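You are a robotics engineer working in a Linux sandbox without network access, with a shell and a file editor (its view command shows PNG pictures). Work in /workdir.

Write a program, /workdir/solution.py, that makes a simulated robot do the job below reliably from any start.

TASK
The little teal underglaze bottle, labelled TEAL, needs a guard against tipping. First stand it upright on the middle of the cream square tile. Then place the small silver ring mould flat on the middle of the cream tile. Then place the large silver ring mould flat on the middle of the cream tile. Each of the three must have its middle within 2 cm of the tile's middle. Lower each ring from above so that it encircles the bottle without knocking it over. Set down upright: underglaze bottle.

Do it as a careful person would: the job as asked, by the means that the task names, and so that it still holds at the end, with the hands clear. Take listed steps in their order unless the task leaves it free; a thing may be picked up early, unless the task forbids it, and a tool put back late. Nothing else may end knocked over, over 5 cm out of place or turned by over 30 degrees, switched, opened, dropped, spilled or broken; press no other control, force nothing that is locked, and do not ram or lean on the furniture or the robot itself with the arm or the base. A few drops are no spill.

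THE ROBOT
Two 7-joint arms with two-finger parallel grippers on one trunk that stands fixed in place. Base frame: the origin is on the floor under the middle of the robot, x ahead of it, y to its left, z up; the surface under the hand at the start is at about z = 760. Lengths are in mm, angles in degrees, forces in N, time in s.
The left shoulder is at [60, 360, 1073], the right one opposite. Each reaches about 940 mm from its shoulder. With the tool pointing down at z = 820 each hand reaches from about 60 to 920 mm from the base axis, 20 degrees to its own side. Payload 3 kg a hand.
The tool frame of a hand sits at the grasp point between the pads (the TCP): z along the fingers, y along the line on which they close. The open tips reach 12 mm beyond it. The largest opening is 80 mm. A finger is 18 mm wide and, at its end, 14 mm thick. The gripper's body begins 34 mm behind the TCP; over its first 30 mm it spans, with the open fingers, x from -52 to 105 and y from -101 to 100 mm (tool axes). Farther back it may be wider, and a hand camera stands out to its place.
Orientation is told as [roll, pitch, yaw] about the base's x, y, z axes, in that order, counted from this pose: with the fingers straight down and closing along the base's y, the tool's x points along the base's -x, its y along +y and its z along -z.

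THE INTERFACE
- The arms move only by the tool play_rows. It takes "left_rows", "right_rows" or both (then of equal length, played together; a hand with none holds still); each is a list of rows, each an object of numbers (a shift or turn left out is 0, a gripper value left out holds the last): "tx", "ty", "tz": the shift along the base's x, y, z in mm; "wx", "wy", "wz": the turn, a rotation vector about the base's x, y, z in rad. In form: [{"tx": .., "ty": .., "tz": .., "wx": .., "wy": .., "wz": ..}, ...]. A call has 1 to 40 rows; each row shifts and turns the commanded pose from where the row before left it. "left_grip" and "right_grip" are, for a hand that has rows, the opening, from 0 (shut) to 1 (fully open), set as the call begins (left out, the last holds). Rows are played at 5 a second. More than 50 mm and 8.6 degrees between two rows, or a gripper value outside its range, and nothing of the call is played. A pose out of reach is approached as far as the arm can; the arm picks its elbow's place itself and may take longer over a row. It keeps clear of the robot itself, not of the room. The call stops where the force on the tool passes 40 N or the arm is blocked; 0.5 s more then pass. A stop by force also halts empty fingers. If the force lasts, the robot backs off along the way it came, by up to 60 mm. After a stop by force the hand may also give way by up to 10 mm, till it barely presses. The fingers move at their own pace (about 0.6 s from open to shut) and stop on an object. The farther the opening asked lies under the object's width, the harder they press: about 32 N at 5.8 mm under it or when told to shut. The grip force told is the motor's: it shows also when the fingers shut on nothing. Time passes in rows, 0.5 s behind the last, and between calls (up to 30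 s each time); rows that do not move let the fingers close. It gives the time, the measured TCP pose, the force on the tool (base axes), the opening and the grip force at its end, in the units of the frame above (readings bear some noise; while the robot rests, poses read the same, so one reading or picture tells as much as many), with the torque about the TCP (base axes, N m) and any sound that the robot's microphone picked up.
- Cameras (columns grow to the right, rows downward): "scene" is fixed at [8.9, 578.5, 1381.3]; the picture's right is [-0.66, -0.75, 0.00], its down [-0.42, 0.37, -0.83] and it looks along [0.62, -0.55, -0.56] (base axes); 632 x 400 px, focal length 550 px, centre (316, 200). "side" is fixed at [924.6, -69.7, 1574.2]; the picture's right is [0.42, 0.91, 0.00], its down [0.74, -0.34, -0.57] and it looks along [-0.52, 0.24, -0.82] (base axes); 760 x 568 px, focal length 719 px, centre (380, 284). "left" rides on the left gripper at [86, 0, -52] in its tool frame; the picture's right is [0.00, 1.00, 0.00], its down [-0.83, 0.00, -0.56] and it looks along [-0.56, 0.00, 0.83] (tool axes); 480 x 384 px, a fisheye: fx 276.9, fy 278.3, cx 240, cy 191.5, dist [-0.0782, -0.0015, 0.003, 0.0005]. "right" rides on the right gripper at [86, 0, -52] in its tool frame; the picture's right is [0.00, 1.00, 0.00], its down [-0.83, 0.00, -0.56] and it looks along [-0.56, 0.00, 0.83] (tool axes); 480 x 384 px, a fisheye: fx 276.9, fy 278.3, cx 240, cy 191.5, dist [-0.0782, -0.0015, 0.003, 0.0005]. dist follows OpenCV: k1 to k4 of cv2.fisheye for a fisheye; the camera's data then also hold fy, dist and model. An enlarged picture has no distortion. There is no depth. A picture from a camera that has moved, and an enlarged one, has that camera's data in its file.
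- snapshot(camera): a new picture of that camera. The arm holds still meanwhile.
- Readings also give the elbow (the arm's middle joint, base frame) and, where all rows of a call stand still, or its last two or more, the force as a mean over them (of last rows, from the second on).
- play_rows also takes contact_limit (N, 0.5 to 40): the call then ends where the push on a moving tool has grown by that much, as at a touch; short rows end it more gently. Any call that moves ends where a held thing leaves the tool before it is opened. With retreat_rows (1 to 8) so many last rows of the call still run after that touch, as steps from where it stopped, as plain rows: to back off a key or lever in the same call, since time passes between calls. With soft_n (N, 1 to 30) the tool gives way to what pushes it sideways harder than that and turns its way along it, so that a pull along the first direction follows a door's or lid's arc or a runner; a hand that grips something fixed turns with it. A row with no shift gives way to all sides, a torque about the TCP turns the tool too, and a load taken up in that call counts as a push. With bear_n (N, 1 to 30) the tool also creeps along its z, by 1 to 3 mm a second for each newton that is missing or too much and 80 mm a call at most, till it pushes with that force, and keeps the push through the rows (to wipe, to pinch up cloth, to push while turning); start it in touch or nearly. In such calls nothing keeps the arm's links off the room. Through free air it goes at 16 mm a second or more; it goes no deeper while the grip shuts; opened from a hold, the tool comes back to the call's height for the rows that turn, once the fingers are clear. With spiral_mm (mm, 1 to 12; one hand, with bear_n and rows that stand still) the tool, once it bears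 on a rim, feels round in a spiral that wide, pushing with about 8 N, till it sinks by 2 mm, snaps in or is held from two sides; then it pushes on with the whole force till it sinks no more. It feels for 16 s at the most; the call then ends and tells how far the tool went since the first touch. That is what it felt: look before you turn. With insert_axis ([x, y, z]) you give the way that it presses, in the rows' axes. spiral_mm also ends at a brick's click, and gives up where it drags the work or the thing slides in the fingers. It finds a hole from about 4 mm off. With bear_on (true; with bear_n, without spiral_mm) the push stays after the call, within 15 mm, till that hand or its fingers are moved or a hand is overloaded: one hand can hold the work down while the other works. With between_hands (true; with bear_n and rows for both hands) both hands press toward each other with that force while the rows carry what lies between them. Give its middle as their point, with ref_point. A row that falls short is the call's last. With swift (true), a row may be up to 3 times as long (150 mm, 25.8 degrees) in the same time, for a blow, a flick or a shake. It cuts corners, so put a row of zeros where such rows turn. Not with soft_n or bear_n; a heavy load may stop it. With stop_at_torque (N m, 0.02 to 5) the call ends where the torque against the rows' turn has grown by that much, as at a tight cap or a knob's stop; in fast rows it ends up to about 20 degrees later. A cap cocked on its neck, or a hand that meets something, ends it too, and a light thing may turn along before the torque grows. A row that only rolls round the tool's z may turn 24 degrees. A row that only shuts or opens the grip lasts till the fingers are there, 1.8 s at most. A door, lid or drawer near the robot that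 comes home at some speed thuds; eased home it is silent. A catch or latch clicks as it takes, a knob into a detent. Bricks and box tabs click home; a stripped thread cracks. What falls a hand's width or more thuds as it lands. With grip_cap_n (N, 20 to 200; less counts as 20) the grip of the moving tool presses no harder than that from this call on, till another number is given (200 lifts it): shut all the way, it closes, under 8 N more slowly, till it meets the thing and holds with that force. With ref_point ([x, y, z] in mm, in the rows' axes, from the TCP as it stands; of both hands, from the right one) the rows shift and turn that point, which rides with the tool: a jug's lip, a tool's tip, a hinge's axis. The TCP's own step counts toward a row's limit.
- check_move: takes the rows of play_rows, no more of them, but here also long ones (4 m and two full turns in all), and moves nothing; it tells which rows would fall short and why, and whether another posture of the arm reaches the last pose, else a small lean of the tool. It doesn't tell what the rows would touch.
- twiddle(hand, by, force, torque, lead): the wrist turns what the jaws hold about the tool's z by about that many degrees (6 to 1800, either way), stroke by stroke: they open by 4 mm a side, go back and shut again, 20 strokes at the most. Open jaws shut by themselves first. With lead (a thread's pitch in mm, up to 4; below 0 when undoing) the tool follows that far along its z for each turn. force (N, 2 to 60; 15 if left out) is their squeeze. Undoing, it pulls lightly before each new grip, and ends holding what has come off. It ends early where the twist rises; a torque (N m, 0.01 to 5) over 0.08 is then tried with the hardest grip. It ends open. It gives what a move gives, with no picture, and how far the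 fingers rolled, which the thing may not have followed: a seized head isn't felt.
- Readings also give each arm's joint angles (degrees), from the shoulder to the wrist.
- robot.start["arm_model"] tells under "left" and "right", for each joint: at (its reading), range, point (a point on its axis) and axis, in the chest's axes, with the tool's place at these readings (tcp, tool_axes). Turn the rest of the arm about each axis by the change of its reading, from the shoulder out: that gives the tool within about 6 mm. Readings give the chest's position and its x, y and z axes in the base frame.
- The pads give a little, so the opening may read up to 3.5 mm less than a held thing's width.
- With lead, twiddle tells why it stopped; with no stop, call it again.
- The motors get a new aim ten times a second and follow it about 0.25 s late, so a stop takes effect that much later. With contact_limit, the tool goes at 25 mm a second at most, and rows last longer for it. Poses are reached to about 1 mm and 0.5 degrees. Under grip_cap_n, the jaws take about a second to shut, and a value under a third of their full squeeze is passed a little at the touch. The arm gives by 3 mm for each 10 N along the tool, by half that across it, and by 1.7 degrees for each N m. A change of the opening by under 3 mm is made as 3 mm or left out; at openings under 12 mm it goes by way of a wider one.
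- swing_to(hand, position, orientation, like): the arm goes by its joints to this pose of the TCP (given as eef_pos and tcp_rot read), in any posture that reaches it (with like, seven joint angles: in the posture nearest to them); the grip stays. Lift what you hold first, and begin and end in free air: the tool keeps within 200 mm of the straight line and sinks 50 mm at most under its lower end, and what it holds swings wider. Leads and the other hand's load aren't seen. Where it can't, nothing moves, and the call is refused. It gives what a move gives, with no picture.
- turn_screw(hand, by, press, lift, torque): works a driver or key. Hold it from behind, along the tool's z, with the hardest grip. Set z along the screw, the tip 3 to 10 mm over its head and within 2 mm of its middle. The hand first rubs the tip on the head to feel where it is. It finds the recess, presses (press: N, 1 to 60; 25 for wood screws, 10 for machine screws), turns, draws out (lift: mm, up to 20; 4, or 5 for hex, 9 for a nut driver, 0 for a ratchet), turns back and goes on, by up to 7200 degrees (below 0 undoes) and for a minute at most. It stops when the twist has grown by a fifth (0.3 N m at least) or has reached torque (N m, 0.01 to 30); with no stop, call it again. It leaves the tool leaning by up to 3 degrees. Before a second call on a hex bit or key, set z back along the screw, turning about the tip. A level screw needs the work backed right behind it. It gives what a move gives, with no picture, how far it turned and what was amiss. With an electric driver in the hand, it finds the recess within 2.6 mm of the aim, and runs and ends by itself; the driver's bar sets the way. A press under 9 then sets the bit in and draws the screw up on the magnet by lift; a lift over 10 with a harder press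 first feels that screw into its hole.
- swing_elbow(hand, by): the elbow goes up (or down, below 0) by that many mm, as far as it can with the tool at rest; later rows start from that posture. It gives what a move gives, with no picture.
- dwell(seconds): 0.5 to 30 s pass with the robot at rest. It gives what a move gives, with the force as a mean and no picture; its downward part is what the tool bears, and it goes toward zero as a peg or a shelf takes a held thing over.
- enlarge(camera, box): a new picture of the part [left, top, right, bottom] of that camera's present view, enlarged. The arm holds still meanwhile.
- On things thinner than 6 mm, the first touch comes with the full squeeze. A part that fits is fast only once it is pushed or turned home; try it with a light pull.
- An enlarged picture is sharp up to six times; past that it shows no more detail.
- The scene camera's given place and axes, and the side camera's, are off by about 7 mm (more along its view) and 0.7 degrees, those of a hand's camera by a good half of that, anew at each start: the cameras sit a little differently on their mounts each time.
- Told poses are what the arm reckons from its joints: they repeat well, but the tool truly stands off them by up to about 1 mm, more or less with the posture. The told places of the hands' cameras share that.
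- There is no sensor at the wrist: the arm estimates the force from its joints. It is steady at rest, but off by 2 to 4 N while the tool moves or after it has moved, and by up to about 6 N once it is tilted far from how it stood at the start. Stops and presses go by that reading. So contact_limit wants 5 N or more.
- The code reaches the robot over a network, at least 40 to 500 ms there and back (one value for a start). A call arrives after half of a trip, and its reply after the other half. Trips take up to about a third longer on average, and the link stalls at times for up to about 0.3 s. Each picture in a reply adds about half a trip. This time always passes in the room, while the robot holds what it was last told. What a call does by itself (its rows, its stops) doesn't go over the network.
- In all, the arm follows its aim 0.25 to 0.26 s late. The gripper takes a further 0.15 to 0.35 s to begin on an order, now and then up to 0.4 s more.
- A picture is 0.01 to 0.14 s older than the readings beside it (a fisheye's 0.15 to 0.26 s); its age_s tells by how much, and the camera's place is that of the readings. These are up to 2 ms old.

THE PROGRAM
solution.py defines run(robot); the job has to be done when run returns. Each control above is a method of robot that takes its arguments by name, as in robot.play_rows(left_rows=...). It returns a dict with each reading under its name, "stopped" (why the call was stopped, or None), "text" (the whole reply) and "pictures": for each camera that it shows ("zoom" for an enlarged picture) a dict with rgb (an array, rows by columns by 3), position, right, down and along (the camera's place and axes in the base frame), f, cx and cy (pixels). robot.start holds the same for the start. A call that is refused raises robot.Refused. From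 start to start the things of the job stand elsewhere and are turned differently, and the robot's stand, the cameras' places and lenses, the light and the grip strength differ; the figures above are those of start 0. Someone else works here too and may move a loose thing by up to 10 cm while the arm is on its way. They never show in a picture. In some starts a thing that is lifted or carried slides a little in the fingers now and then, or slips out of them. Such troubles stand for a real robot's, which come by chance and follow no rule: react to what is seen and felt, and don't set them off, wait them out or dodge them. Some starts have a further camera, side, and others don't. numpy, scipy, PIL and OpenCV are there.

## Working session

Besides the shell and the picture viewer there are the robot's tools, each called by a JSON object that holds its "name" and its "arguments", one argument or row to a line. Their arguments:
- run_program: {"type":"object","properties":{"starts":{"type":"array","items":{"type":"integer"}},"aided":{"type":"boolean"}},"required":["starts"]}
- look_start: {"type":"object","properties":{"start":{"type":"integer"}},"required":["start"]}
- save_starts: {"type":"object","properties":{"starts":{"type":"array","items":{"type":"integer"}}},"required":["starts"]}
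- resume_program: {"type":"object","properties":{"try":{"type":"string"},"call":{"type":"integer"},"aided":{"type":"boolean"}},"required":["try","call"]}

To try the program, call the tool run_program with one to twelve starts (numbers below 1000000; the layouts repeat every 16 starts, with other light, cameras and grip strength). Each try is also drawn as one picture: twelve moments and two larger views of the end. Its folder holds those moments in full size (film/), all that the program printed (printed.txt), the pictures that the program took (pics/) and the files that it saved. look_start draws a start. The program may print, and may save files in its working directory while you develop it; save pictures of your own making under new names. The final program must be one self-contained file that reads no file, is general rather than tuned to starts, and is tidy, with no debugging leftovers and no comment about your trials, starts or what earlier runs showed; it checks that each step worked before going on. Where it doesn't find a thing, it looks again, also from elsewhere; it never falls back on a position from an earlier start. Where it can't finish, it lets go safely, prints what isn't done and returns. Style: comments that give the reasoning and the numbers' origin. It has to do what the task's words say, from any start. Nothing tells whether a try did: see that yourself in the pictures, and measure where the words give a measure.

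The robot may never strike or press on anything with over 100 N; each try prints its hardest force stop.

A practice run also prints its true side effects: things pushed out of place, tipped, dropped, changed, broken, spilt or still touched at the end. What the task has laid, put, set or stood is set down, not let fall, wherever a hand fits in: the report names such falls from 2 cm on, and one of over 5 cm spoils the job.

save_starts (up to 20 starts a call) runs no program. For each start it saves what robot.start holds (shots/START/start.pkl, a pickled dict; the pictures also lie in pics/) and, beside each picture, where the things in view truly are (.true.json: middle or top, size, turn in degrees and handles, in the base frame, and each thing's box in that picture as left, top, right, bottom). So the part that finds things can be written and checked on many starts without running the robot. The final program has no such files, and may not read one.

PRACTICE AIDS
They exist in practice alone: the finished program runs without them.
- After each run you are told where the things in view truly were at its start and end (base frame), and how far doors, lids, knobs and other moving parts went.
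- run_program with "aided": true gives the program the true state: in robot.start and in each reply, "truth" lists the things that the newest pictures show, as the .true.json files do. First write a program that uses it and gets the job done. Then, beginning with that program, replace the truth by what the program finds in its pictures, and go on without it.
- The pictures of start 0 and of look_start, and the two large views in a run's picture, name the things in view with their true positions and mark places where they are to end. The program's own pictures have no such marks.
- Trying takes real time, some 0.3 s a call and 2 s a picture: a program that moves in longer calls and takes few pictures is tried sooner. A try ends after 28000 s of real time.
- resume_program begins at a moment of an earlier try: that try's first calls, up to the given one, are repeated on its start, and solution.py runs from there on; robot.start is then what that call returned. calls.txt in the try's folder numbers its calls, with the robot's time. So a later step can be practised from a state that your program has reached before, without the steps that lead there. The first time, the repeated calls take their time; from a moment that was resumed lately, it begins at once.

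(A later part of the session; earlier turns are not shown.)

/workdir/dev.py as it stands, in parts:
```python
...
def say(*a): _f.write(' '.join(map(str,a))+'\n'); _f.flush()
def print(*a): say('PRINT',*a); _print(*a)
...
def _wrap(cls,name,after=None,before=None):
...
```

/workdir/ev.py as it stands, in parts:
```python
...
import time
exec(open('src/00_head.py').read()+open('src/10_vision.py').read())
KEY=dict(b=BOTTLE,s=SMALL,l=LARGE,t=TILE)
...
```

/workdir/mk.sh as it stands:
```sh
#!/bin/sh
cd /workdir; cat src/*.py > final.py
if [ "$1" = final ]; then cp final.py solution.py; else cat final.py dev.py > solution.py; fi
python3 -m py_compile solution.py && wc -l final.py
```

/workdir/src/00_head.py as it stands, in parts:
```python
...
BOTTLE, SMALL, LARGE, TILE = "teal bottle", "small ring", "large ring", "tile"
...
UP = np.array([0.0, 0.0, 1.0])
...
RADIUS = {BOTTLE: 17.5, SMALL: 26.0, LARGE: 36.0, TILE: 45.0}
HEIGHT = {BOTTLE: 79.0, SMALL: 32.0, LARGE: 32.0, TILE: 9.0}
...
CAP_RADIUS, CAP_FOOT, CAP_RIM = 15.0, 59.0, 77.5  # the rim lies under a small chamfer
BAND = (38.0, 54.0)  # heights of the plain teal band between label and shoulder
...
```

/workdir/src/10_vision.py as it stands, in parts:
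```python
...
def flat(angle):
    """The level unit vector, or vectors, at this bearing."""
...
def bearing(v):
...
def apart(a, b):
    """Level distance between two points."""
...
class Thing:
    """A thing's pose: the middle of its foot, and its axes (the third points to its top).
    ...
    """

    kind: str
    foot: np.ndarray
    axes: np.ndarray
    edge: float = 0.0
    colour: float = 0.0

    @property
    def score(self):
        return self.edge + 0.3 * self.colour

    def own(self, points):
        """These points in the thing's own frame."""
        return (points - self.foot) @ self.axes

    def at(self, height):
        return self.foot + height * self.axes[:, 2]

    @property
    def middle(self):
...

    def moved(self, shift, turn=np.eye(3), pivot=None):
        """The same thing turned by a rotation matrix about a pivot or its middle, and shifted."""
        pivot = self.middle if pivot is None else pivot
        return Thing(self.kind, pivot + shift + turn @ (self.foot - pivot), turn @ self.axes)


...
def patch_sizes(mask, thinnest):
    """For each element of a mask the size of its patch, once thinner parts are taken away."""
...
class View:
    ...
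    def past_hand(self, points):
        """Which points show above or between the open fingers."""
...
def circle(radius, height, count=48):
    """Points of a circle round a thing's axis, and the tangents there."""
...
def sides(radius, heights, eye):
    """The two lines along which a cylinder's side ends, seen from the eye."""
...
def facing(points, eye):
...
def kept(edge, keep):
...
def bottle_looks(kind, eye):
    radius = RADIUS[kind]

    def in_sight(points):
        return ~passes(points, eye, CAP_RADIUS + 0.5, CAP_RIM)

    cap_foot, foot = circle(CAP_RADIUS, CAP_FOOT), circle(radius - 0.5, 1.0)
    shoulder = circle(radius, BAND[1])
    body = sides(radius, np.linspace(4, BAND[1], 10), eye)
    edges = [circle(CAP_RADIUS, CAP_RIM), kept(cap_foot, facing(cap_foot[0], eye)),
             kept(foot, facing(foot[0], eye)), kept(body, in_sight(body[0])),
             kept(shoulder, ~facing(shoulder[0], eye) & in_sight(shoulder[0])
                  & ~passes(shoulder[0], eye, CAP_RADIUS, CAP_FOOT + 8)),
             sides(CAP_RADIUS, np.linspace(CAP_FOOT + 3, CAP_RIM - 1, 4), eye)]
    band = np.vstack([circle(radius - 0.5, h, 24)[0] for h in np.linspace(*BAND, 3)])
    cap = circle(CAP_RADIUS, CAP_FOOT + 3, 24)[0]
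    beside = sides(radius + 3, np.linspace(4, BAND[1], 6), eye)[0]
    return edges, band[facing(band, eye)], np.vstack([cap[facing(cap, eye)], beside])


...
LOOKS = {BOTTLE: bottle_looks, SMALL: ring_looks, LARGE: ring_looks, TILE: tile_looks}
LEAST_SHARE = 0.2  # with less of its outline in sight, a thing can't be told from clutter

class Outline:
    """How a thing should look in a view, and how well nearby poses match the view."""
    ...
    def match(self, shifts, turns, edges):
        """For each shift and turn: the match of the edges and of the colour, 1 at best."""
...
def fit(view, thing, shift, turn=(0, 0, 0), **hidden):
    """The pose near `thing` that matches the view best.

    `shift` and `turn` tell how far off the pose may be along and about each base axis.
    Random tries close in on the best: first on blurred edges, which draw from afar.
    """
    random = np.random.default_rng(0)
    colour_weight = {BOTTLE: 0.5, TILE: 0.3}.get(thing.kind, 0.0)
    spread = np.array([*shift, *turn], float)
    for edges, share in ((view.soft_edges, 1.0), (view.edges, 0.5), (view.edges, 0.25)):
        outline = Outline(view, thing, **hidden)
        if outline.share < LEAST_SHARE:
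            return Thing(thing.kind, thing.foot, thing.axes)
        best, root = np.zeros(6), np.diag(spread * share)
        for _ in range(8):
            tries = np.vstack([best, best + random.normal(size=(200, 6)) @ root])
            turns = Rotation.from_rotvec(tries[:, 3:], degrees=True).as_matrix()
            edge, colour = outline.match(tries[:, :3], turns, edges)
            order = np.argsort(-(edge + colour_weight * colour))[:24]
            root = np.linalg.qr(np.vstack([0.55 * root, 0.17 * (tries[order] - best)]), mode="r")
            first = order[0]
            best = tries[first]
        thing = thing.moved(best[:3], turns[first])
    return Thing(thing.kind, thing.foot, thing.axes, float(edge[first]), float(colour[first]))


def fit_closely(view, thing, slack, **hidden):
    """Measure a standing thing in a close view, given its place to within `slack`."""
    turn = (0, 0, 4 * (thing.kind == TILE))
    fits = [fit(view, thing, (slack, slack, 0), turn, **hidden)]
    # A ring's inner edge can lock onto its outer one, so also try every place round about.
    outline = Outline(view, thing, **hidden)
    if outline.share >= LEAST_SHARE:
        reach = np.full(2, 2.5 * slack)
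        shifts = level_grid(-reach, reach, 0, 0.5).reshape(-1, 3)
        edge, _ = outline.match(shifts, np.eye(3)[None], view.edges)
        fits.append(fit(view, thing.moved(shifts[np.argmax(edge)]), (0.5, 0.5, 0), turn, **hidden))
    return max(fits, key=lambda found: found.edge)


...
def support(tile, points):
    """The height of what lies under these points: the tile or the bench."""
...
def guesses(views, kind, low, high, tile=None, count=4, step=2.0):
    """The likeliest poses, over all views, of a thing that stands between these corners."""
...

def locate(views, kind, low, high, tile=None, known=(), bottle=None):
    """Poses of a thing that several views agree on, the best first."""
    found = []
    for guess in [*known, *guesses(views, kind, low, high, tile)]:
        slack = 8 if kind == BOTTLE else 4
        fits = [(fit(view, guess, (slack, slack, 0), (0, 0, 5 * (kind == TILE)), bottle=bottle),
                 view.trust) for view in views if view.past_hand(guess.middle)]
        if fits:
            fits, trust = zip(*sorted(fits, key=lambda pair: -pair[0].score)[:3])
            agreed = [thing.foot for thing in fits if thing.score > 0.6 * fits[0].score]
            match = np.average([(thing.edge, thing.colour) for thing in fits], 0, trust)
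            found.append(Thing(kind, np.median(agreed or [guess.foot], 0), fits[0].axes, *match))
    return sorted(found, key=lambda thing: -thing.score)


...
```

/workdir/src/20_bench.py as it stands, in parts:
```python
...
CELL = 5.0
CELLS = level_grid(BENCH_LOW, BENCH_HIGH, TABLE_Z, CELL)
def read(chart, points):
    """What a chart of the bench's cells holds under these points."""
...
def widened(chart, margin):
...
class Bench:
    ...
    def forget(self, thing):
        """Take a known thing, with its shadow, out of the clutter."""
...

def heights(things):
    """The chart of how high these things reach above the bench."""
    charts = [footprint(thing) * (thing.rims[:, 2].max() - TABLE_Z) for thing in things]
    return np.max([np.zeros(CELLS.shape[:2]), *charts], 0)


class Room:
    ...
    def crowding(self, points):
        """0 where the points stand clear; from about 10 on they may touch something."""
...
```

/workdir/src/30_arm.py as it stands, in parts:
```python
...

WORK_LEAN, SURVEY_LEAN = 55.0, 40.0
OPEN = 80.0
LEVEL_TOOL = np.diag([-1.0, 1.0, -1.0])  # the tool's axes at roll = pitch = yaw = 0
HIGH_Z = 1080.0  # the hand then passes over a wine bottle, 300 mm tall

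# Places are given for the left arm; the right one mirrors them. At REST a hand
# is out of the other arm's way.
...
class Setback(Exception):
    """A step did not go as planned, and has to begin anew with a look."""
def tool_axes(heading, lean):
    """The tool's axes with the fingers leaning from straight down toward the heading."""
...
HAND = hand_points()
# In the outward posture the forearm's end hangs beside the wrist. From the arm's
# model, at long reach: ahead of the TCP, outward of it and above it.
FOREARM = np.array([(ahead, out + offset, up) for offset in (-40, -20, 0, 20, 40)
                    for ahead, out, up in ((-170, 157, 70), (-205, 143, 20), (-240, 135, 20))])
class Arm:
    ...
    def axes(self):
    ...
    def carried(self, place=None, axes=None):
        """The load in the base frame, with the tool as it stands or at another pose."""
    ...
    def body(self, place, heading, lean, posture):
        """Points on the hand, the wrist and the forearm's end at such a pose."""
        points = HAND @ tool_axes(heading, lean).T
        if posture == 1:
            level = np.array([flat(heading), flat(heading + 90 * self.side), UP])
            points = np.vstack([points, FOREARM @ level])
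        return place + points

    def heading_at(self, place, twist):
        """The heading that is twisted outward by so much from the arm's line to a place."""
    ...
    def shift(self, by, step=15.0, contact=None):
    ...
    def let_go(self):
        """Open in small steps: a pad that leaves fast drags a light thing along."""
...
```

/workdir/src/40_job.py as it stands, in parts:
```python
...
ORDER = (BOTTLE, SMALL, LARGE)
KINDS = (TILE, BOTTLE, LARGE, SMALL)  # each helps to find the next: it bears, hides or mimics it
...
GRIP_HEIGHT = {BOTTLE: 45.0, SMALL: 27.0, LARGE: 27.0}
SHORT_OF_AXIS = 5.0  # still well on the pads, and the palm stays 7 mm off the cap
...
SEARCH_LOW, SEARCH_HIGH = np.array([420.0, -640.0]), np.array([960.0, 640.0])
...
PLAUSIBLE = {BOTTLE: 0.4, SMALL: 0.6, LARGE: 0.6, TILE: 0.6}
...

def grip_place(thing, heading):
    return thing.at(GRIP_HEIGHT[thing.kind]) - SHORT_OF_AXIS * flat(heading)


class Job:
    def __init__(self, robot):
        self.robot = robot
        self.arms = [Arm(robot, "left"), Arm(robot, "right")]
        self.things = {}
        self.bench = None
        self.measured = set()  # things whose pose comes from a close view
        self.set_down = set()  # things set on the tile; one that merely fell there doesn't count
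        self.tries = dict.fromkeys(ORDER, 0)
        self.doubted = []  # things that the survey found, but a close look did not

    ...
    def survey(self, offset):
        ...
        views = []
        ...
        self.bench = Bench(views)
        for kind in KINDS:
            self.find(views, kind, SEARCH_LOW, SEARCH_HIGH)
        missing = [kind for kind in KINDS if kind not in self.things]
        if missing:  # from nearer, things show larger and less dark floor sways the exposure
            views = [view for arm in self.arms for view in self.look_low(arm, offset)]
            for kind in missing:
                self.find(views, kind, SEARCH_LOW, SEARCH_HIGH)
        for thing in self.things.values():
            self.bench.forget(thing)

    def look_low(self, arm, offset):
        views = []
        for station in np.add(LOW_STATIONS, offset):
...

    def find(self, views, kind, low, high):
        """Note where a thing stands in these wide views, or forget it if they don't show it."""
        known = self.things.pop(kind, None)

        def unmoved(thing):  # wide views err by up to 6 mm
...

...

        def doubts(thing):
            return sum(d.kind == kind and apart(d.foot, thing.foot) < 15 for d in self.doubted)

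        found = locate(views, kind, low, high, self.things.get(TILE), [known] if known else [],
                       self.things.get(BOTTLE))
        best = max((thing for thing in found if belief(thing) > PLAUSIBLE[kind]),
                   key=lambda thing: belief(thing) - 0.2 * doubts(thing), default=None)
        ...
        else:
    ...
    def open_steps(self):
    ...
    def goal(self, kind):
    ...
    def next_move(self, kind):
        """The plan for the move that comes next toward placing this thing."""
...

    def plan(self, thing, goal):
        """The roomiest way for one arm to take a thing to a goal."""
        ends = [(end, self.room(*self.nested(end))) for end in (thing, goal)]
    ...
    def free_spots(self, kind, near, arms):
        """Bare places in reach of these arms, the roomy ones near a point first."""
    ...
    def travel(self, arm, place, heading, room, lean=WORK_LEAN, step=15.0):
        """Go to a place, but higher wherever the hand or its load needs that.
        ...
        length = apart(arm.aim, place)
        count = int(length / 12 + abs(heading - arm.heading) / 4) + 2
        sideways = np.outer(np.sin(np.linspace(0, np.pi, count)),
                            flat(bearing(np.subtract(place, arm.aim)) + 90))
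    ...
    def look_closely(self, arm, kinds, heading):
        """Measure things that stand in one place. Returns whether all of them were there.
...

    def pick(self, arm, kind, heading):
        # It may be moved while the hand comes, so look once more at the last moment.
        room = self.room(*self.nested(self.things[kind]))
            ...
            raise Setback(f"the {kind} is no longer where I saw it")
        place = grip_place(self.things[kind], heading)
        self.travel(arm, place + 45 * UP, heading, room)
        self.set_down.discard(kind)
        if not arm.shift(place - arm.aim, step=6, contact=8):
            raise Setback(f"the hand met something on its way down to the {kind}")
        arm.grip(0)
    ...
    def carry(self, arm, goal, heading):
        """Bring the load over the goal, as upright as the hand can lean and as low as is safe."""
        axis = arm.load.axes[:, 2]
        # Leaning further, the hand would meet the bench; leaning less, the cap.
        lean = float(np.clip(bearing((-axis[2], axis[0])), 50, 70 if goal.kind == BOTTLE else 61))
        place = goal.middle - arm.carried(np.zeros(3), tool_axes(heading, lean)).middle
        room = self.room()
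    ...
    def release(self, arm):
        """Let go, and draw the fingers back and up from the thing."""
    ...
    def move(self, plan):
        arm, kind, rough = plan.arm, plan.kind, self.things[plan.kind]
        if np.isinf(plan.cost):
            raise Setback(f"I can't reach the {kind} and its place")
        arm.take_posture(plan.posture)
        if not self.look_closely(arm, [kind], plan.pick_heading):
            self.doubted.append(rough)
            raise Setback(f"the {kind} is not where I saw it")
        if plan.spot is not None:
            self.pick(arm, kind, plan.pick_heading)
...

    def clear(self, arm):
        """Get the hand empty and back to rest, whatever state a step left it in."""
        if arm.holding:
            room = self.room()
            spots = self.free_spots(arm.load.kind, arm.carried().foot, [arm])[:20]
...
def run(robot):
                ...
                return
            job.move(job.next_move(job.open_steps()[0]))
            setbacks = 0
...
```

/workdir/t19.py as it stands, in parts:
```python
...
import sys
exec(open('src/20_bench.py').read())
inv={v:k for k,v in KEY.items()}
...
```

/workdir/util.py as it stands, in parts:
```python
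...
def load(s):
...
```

```bash
cd /workdir && cat > /tmp/edit.py <<'E'
def rep(a,b):
    global s
    assert s.count(a)==1,a
    s=s.replace(a,b)
out={}
s=open('src/00_head.py').read()
rep('''    def moved(self, shift''','''    @property
    def fallen(self):
        return self.tilt > 60

    def moved(self, shift''')
s=s.rstrip('\n')+'''


def lying(kind, place, z, yaw):
    """A thing on its side, with its middle over this place and its top toward the bearing yaw."""
    middle = np.array([place[0], place[1], z + RADIUS[kind]])
    return Thing(kind, middle - HEIGHT[kind] / 2 * flat(yaw),
                 np.column_stack([flat(yaw + 90), UP, flat(yaw)]))
'''
out['src/00_head.py']=s

s=open('src/10_vision.py').read()
rep('''    cap_foot, foot = circle(CAP_RADIUS, CAP_FOOT), circle(radius - 0.5, 1.0)
    shoulder = circle(radius, BAND[1])
    body = sides(radius, np.linspace(4, BAND[1], 10), eye)
    edges = [circle(CAP_RADIUS, CAP_RIM), kept(cap_foot, facing(cap_foot[0], eye)),
             kept(foot, facing(foot[0], eye)), kept(body, in_sight(body[0])),
             kept(shoulder, ~facing(shoulder[0], eye) & in_sight(shoulder[0])
''','''    rim, cap_foot = circle(CAP_RADIUS, CAP_RIM), circle(CAP_RADIUS, CAP_FOOT)
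    shoulder, foot = circle(radius, BAND[1]), circle(radius - 0.5, 1.0)
    body = sides(radius, np.linspace(4, BAND[1], 10), eye)
    from_above = eye[2] - CAP_RIM > 0.5 * np.hypot(eye[0], eye[1])
    edges = [kept(rim, facing(rim[0], eye) | (eye[2] > CAP_RIM)),
             kept(cap_foot, facing(cap_foot[0], eye)),
             kept(foot, facing(foot[0], eye) | (eye[2] < 0)), kept(body, in_sight(body[0])),
             kept(shoulder, from_above & ~facing(shoulder[0], eye) & in_sight(shoulder[0])
''')
rep('''def fit_closely(view, thing, slack, **hidden):
    """Measure a standing thing in a close view, given its place to within `slack`."""
    turn = (0, 0, 4 * (thing.kind == TILE))
''','''def turn_slack(thing):
    """How far a thing at rest may be turned from its guess; a round one that stands looks alike."""
    return 0, 0, 5 * (thing.kind == TILE or thing.fallen)


def fit_closely(view, thing, slack, **hidden):
    """Measure a thing at rest in a close view, given its place to within `slack`."""
    turn = turn_slack(thing)
''')
rep('''def locate(views, kind, low, high, tile=None, known=(), bottle=None):
    """Poses of a thing that several views agree on, the best first."""
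    found = []
    for guess in [*known, *guesses(views, kind, low, high, tile)]:
        slack = 8 if kind == BOTTLE else 4
        fits = [(fit(view, guess, (slack, slack, 0), (0, 0, 5 * (kind == TILE)), bottle=bottle),
''','''def fallen_guesses(views, kind, patches, tile=None):
    """The likeliest poses of a thing that lies on its side on one of these patches of points."""
    found = []
    for points in patches:
        place, options = points.mean(0), []
        for yaw in range(0, 360 if kind == BOTTLE else 180, 10):
            thing = lying(kind, place, support(tile, place), yaw)
            outlines = [Outline(view, thing) for view in views if view.past_hand(thing.middle)]
            matches = [outline.match(points - place, np.eye(3)[None], outline.view.soft_edges)
                       for outline in outlines if outline.share >= LEAST_SHARE]
            if matches:
                edge, colour = np.mean(matches, 0)
                score = edge + COLOUR_WEIGHT[kind] * colour
                options.append((score.max(), yaw, points[np.argmax(score)]))
        found += [lying(kind, point, support(tile, point), yaw)
                  for _, yaw, point in sorted(options, key=lambda option: -option[0])[:4]]
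    return found


def locate(views, guessed, bottle=None):
    """Each guessed pose, made to agree with the views and scored by the three best of them."""
    found = []
    for guess in guessed:
        slack = 8 if guess.kind == BOTTLE else 4
        fits = [(fit(view, guess, (slack, slack, 0), turn_slack(guess), bottle=bottle),
''')
rep('''            found.append(Thing(kind, np.median(agreed or [guess.foot], 0), fits[0].axes, *match))
    return sorted(found, key=lambda thing: -thing.score)
''','''            found.append(Thing(guess.kind, np.median(agreed or [guess.foot], 0), fits[0].axes, *match))
    return found
''')
rep('''    colour_weight = {BOTTLE: 0.5, TILE: 0.3}.get(thing.kind, 0.0)
''','')
rep("edge + colour_weight * colour","edge + COLOUR_WEIGHT[thing.kind] * colour")
rep('''LEAST_SHARE = 0.2''','''COLOUR_WEIGHT = {BOTTLE: 0.5, TILE: 0.3, SMALL: 0.0, LARGE: 0.0}  # a shadow is as grey as steel
LEAST_SHARE = 0.2''')
out['src/10_vision.py']=s

s=open('src/20_bench.py').read()
rep('''

def heights(things):''','''
    def patches_since(self, earlier, things):
        """The cells of each patch of clutter that neither an earlier chart nor a thing explains."""
        new = (self.clutter > 0) & (widened(earlier.clutter + heights(things), 5) == 0)
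        labels, count = ndimage.label(patch_sizes(new, 3) * CELL ** 2 > 600)
        return [CELLS[labels == label] for label in range(1, count + 1)]


def heights(things):''')
out['src/20_bench.py']=s

s=open('src/30_arm.py').read()
rep('''# model, at long reach: ahead of the TCP, outward of it and above it.
''','''# model, at long reach and the working lean: ahead of the TCP, outward of it and above it.
''')
rep('''        points = HAND @ tool_axes(heading, lean).T
        if posture == 1:
            level = np.array([flat(heading), flat(heading + 90 * self.side), UP])
            points = np.vstack([points, FOREARM @ level])
        return place + points
''','''        points = HAND
        if posture == 1:
            points = np.vstack([HAND, FOREARM * [1, self.side, 1] @ tool_axes(0, WORK_LEAN)])
        return place + points @ tool_axes(heading, lean).T
''')
rep('''WORK_LEAN, SURVEY_LEAN = 55.0, 40.0
''','''WORK_LEAN, SURVEY_LEAN = 55.0, 40.0
LEAN_RANGE = (50.0, 61.0)  # leaning less, the palm meets the cap; leaning more, the bench
# A fallen thing is taken with the hand leaning backward, as far as its camera clears
# the bench. A quarter turn from there stands the thing up.
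BACK_LEAN = -25.0
''')
out['src/30_arm.py']=s

s=open('src/40_job.py').read()
rep('''def grip_place(thing, heading):
    return thing.at(GRIP_HEIGHT[thing.kind]) - SHORT_OF_AXIS * flat(heading)
''','''def grip_place(thing, heading):
    """Where the TCP goes: a fallen thing is taken from above, a standing one from the side."""
    toward_hand = UP if thing.fallen else -flat(heading)
    return thing.at(GRIP_HEIGHT[thing.kind]) + SHORT_OF_AXIS * toward_hand
''')
rep('''        self.bench = None
''','''        self.bench = self.first_bench = None
''')
a=s.index('        for kind in KINDS:\n            self.find(views'); b=s.index('    def look_low')
s=s[:a]+'''        for kind in KINDS:
            self.find(views, kind)
        missing = [kind for kind in KINDS if kind not in self.things]
        if missing:  # from nearer, things show larger and less dark floor sways the exposure
            views = [view for arm in self.arms for view in self.look_low(arm, offset)]
            for kind in missing:
                self.find(views, kind)
        for thing in self.things.values():
            self.bench.forget(thing)
        self.first_bench = self.first_bench or self.bench

'''+s[b:]
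rep('''    def find(self, views, kind, low, high):
        """Note where a thing stands in these wide views, or forget it if they don't show it."""
        known = self.things.pop(kind, None)
''','''    def find(self, views, kind, low=SEARCH_LOW, high=SEARCH_HIGH):
        """Note where a thing is in these wide views, or forget it if they don't show it."""
        known = self.things.pop(kind, None)
        tile, bottle = self.things.get(TILE), self.things.get(BOTTLE)
''')
rep('''        found = locate(views, kind, low, high, self.things.get(TILE), [known] if known else [],
                       self.things.get(BOTTLE))
''','''        guessed = guesses(views, kind, low, high, tile) + ([known] if known else [])
        found = locate(views, guessed, bottle)
        still_there = any(unmoved(thing) and thing.score > PLAUSIBLE[kind] for thing in found)
        if kind != TILE and self.first_bench and not still_there:  # it may have fallen over
            patches = self.bench.patches_since(self.first_bench, self.things.values())
            found += locate(views, fallen_guesses(views, kind, patches, tile), bottle)
''')
rep('''            return sum(d.kind == kind and apart(d.foot, thing.foot) < 15 for d in self.doubted)
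''','''            return sum((other.kind, other.fallen) == (kind, thing.fallen)
                       and apart(other.foot, thing.foot) < 15 for other in self.doubted)
''')
rep('''        count = int(length / 12 + abs(heading - arm.heading) / 4) + 2
''','''        count = int(length / 12 + (abs(heading - arm.heading) + abs(lean - arm.lean)) / 4) + 2
''')
rep('''        place = grip_place(self.things[kind], heading)
        self.travel(arm, place + 45 * UP, heading, room)
        self.set_down.discard(kind)
        if not arm.shift(place - arm.aim, step=6, contact=8):
''','''        self.travel(arm, grip_place(self.things[kind], heading) + 45 * UP, heading, room)
        self.take(arm, kind)

    def take(self, arm, kind):
        """Go down round the thing under the hand, grip it and lift it clear."""
        self.set_down.discard(kind)
        if not arm.shift(grip_place(self.things[kind], arm.heading) - arm.aim, step=6, contact=8):
''')
rep('''        # Leaning further, the hand would meet the bench; leaning less, the cap.
        lean = float(np.clip(bearing((-axis[2], axis[0])), 50, 70 if goal.kind == BOTTLE else 61))
''','''        lean = float(np.clip(bearing((-axis[2], axis[0])), *LEAN_RANGE))
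''')
rep('''        if not self.look_closely(arm, [kind], plan.pick_heading):
            self.doubted.append(rough)
            raise Setback(f"the {kind} is not where I saw it")
''','''        self.seek(arm, kind, plan.pick_heading)
''')
rep('''        arm, kind, rough = plan.arm, plan.kind, self.things[plan.kind]
''','''        arm, kind = plan.arm, plan.kind
''')
rep('''    def pick(self, arm, kind, heading):
''','''    def seek(self, arm, kind, heading):
        """Make sure of a thing that the survey found."""
        rough = self.things[kind]
        if not self.look_closely(arm, [kind], heading):
            self.doubted.append(rough)
            raise Setback(f"the {kind} is not where I saw it")

    def pick(self, arm, kind, heading):
''')
rep('''    def clear(self, arm):
        """Get the hand empty and back to rest, whatever state a step left it in."""
        if arm.holding:
''','''    def roll_wrist(self, arm, heading):
        """Turn the hand to any heading, which it can only do while it points straight down."""
        for stage in (arm.heading, heading):
            self.travel(arm, arm.aim, stage, self.room(), lean=0.0)

    def stand_up(self, kind):
        """Take a fallen thing along its axis, turn it upright and set it down near by."""
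        thing = self.things[kind]
        arm = min(self.arms, key=lambda arm: self.fallen_heading(arm, thing)[0])
        if np.isinf(self.fallen_heading(arm, thing)[0]):
            raise Setback(f"I can't reach the fallen {kind}")
        self.seek(arm, kind, arm.heading_at(thing.foot, 40))
        thing = self.things[kind]
        heading = self.fallen_heading(arm, thing)[1]
        # The closing jaws bring it in line with themselves.
        thing = self.things[kind] = lying(kind, thing.middle, thing.lowest, heading)
        self.roll_wrist(arm, heading)
        self.travel(arm, grip_place(thing, heading) + 70 * UP, heading, self.room(), BACK_LEAN)
        self.take(arm, kind)
        self.clear(arm)

    def advance(self):
        """Make the next move toward the first open step."""
        fallen = [kind for kind in ORDER if kind in self.things and self.things[kind].fallen]
        if fallen:
            self.stand_up(fallen[0])
        else:
            self.move(self.next_move(self.open_steps()[0]))

    def clear(self, arm):
        """Get the hand empty and back to rest, whatever state a step left it in."""
        if arm.posture and arm.lean < 5:
            if not arm.holding:
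                self.release(arm)
            self.roll_wrist(arm, arm.heading_at(arm.aim, 40))
        if arm.holding:
''')
rep('''    def plan(self, thing, goal):
''','''    def fallen_heading(self, arm, thing):
        """The cost and heading of this hand's best way to take a fallen thing from its foot's end."""
        room, options = self.room(thing.kind), []
        for flip in (0,) if thing.kind == BOTTLE else (0, 180):  # a ring's ends are alike
            yaw = bearing(thing.axes[:, 2]) + flip
            twist = arm.side * (yaw - arm.heading_at(thing.middle, 0)) % 360
            heading = arm.heading_at(thing.middle, np.clip(twist, *ROLL_RANGE))
            place = grip_place(lying(thing.kind, thing.middle, thing.lowest, heading), heading)
            # The wrist leans out toward the heading, by 110 mm.
            stretch = max(apart(p, arm.shoulder) for p in (place, place + 110 * flat(heading)))
            cost = room.crowding(arm.body(place, heading, BACK_LEAN, 1)) + abs(twist - 150) / 50
            options.append((cost + max(stretch - 700, 0) / 20 if stretch < 800 else np.inf, heading))
        return min(options)

    def plan(self, thing, goal):
''')
rep("job.move(job.next_move(job.open_steps()[0]))","job.advance()")
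out['src/40_job.py']=s
s=out['src/30_arm.py']
rep('''BACK_LEAN = -25.0
''','''BACK_LEAN = -25.0
ROLL_RANGE = (20.0, 340.0)  # the twists that the last joint allows a hand that points down
''')
out['src/30_arm.py']=s
for k,v in out.items(): open(k,'w').write(v)
E
python3 /tmp/edit.py && python3 - <<'E'
import pickle
m=pickle.load(open('/workdir/shots/0/start.pkl','rb'))['arm_model']
print(str(m['left'])[:900])
E
cat >> dev.py <<'E'
INJECT=True
if INJECT:
    _put=Job.put; _DONE=[]
    def _inject(j,arm,heading):
        rng=np.random.default_rng(int(j.robot.start['left_eef_pos'][0]*10+j.robot.start['pictures']['left']['rgb'].sum()))
        want=ORDER[rng.integers(3)]
        if _DONE or arm.load.kind!=want or arm.posture!=1: return _put(j,arm,heading)
        _DONE.append(1)
        spot=j.free_spots(want,np.array([660.,rng.uniform(0,250)*arm.side,760]),[arm])[0]
        j.carry(arm,spot,arm.heading_at(spot.foot,40)); arm.shift(40*UP)
        j.roll_wrist(arm,arm.heading_at(spot.foot,rng.uniform(25,335)))
        j.travel(arm,arm.aim,arm.heading,j.room(),-25.)
        arm.shift(-(arm.carried().lowest-761)*UP,step=6); arm.let_go(); arm.shift(70*UP)
        say('INJECTED',want,round(arm.heading)); raise Setback('injected')
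    Job.put=_inject
_wrap(Job,'stand_up',None,lambda j,k:say('stand_up',k,[np.round(j.fallen_heading(a,j.things[k]),1).tolist() for a in j.arms]))
E
sed -i 's/say(f.{j.robot.clock:.0f}s c{CALLS\[0\]} #{len(LOG)-1} survey/&/' dev.py; ./mk.sh
```

```text
1313 final.pyTraceback (most recent call last):
  File "/tmp/edit.py", line 7, in <module>
    rep('''    def moved(self, shift''','''    @property
    ~~~^^^^^^^^^^^^^^^^^^^^^^^^^^^^^^^^^^^^^^^^^^^^^^^^^
        def fallen(self):
        ^^^^^^^^^^^^^^^^^
            return self.tilt > 60
            ^^^^^^^^^^^^^^^^^^^^^
    
    
        def moved(self, shift''')
        ^^^^^^^^^^^^^^^^^^^^^^^^^
  File "/tmp/edit.py", line 3, in rep
    assert s.count(a)==1,a
           ^^^^^^^^^^^^^
AssertionError:     def moved(self, shift
```

```bash
cd /workdir && grep -n "def moved\|def standing" src/*.py && python3 - <<'E'
t=open('/tmp/edit.py').read()
t=t.replace("s=open('src/00_head.py').read()","s=open('src/10_vision.py').read()")
t=t.replace("""s=s.rstrip('\\n')+'''


def lying""","""rep('''


# -------------------------------------------------------------------- pictures''','''


def lying""")
t=t.replace("""UP, flat(yaw)]))
'''
out['src/00_head.py']=s

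s=open('src/10_vision.py').read()
""","""UP, flat(yaw)]))


# -------------------------------------------------------------------- pictures''')
""")
open('/tmp/edit.py','w').write(t)
E
python3 /tmp/edit.py && python3 - <<'E'
import pickle
m=pickle.load(open('/workdir/shots/0/start.pkl','rb'))['arm_model']
print(str(m['left'])[:1200])
E
./mk.sh
```

```text
src/10_vision.py:64:    def moved(self, shift, turn=np.eye(3), pivot=None):
src/10_vision.py:70:def standing(kind, place, z, yaw=0.0):
{'at': [-1.19, -4.21, -0.17, 123.75, -0.02, 60.44, -1.37], 'range': [[-164.0, 164.0], [-99.0, 99.0], [-164.0, 164.0], [6.0, 174.0], [-164.0, 164.0], [-33.0, 179.0], [-209.0, 119.0]], 'point': [[60.0, 360.0, 0.0], [60.0, 360.0, 0.0], [36.8, 359.5, 315.1], [119.1, 361.5, 321.2], [493.7, 370.3, 203.6], [493.7, 370.3, 203.6], [581.7, 372.4, 96.7]], 'axis': [[0.0, 0.0, -1.0], [-0.0208, 0.9998, 0.0], [0.0733, 0.0015, -0.9973], [-0.0237, 0.9997, -0.0002], [-0.8698, -0.0205, 0.4931], [-0.0236, 0.9997, 0.0001], [-0.0003, -0.0001, 1.0]], 'slides': [False, False, False, False, False, False, False], 'tcp': [581.8, 372.4, -3.3], 'tool_axes': [[-1.0, 0.0004, -0.0003], [0.0004, 1.0, 0.0001], [0.0003, 0.0001, -1.0]]}
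1423 final.py
```

```bash
cd /workdir && ls && cat mk.sh && wc -l src/*.py dev.py final.py final_v2.py && cat dev.py
```

```text
__pycache__
aided.py
base.py
dev.py
ev.py
exp.py
final.py
final_v1.py
final_v2.py
hm.py
kin.py
mk.sh
padcal.py
pics
runs
short.py
shots
solution.py
src
start0
summ.py
t1.py
t10.py
t11.py
t12.py
t13.py
t14.py
t15.py
t16.py
t17.py
t18.py
t19.py
t2.py
t20.py
t21.py
t22.py
t23.py
t24.py
t25.py
t3.py
t4.py
t5.py
t6.py
t7.py
t8.py
t9.py
util.py
viz
#!/bin/sh
cd /workdir; cat src/*.py > final.py
if [ "$1" = final ]; then cp final.py solution.py; else cat final.py dev.py > solution.py; fi
python3 -m py_compile solution.py && wc -l final.py
    36 src/00_head.py
   509 src/10_vision.py
    97 src/20_bench.py
   237 src/30_arm.py
   544 src/40_job.py
    84 dev.py
  1423 final.py
  1313 final_v2.py
  4243 total


# ---- development harness (not part of the final program)
import pickle, sys, traceback
LOG=[]; TRUE={}; _f=open('full.txt','w')
_N={'underglaze bottle':BOTTLE,'bisque tile':TILE,'small ring mould':SMALL,'large ring mould':LARGE}
_K={BOTTLE:'b',TILE:'t',SMALL:'s',LARGE:'l'}
_print=print
def say(*a): _f.write(' '.join(map(str,a))+'\n'); _f.flush()
def print(*a): say('PRINT',*a); _print(*a)
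def _i(v): return str(np.round(np.asarray(v,float)).astype(int).tolist()).replace(' ','')
def _t(t):
    if t is None: return 'None'
    s=f'{_K[t.kind]}{_i(t.foot)}'+(f't{t.tilt:.0f}' if t.tilt>1 else '')
    if t.kind in TRUE:
        T=TRUE[t.kind]; s+=f"d{_i(t.at(38 if t.kind==BOTTLE else HEIGHT[t.kind]/2)-T['centre'])}"+(f"T{T['tilt']}" if T['tilt']%180 else '')
    return s+f' {t.edge:.2f}/{t.colour:.1f}'
class _R:
    def __init__(s,r): s.r=r; s.start=r.start; s.Refused=r.Refused; s.note(r.start)
    def note(s,rep):
        s.clock=rep.get('clock',getattr(s,'clock',0) if 'clock' in s.__dict__ else 0)
        for t in rep.get('truth',[]):
            if t['name'] in _N and 'centre' in t:
                k=_N[t['name']]; o=TRUE.get(k)
                if o and not k in HELD and np.linalg.norm(np.subtract(o['centre'],t['centre']))>6: say(f'  !! {k} moved',o['centre'],t['centre'],t['tilt'])
                TRUE[k]=t
    def __getattr__(s,n):
        def f(**kw):
            rep=getattr(s.r,n)(**kw); s.note(rep); CALLS[0]+=1
            if rep.get('stopped'): say('   stop:',rep['stopped'][11:].replace('the force on the tool changed by as much as was asked','touch')[:70])
            for k in rep:
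                if 'sound' in k or 'heard' in k: say('   ',k,rep[k])
            return rep
        return f
HELD=set(); CALLS=[0]
def _wrap(cls,name,after=None,before=None):
    f=getattr(cls,name)
    def g(self,*a,**k):
        if before: before(self,*a,**k)
        r=f(self,*a,**k)
        if after: after(r,self,*a,**k)
        return r
    setattr(cls,name,g)
def _look(v,arm,*a):
    tag=sys._getframe(2).f_code.co_name
    LOG.append(dict(tag=tag,hand=arm.name,pic=v.picture,mount=v.mount if hasattr(v,'mount') else arm.mount,truth=dict(TRUE),call=CALLS[0],load=arm.load and (arm.load.kind,arm.load.foot,arm.load.axes),read={k:x for k,x in arm.reply.items() if k not in('pictures','truth','text')}))
_wrap(Arm,'look',_look)
_wrap(Arm,'hold',lambda r,a,t:(HELD.add(t.kind),say(f'   #{len(LOG)-1} hold',_t(t),'in',_i(a.load.foot@tool_axes(0,55).T),'w',a.width,'F',_i(a.reply[a.name+'_ft_force']))))
_wrap(Arm,'let_go',lambda r,a:HELD.clear())
_wrap(Arm,'measure_camera',lambda r,a:say('mount',a.name,a.mount and a.mount[0].round(1)))
_wrap(Job,'survey',lambda r,j,o:say(f'{j.robot.clock:.0f}s c{CALLS[0]} #{len(LOG)-1} survey',' | '.join(_t(t) for t in j.things.values()),'open',[_K[k] for k in j.open_steps()]))
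_wrap(Job,'confirm',lambda r,j,v,k,**kw:say(f'   #{len(LOG)-1} {sys._getframe(2).f_code.co_name}',_t(j.things[k]) if r else 'NOT '+k))
_wrap(Job,'move',None,lambda j,p:say('move',p.kind,p.arm and p.arm.name,p.posture,round(p.pick_heading),round(p.put_heading),'cost',round(p.cost,1),p.spot and _t(p.spot)))
_lo=Job.lower
def _lower(arm,level):
    g=_lo(arm,level); say(f'   lowered gap {g:.1f}',_t(arm.carried())); return g
Job.lower=staticmethod(_lower)
def _fo(a,path,step,contact=None):
    if a.load is not None and len(path)>8:
        p=np.array(path); z=p[:,2]-TABLE_Z-GRIP_HEIGHT[a.load.kind]; d=unit(p[-1,:2]-p[0,:2]); bow=(p[:,:2]-p[0,:2])@[-d[1],d[0]]
        say('   carry',_i(z[::max(1,len(z)//12)]),'max',round(z.max()),'bow',round(bow[len(bow)//2]))
_wrap(Arm,'follow',None,_fo)
MOST_ROUNDS=10
_run=run
def run(robot):
    try: _run(_R(robot))
    except BaseException: say(traceback.format_exc()); raise
    finally: pickle.dump(LOG,open('log.pkl','wb'))
INJECT=True
if INJECT:
    _put=Job.put; _DONE=[]
    def _inject(j,arm,heading):
        rng=np.random.default_rng(int(j.robot.start['left_eef_pos'][0]*10+j.robot.start['pictures']['left']['rgb'].sum()))
        want=ORDER[rng.integers(3)]
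        if _DONE or arm.load.kind!=want or arm.posture!=1: return _put(j,arm,heading)
        _DONE.append(1)
        spot=j.free_spots(want,np.array([660.,rng.uniform(0,250)*arm.side,760]),[arm])[0]
        j.carry(arm,spot,arm.heading_at(spot.foot,40)); arm.shift(40*UP)
        j.roll_wrist(arm,arm.heading_at(spot.foot,rng.uniform(25,335)))
        j.travel(arm,arm.aim,arm.heading,j.room(),-25.)
        arm.shift(-(arm.carried().lowest-761)*UP,step=6); arm.let_go(); arm.shift(70*UP)
        say('INJECTED',want,round(arm.heading)); raise Setback('injected')
    Job.put=_inject
_wrap(Job,'stand_up',None,lambda j,k:say('stand_up',k,[np.round(j.fallen_heading(a,j.things[k]),1).tolist() for a in j.arms]))
```

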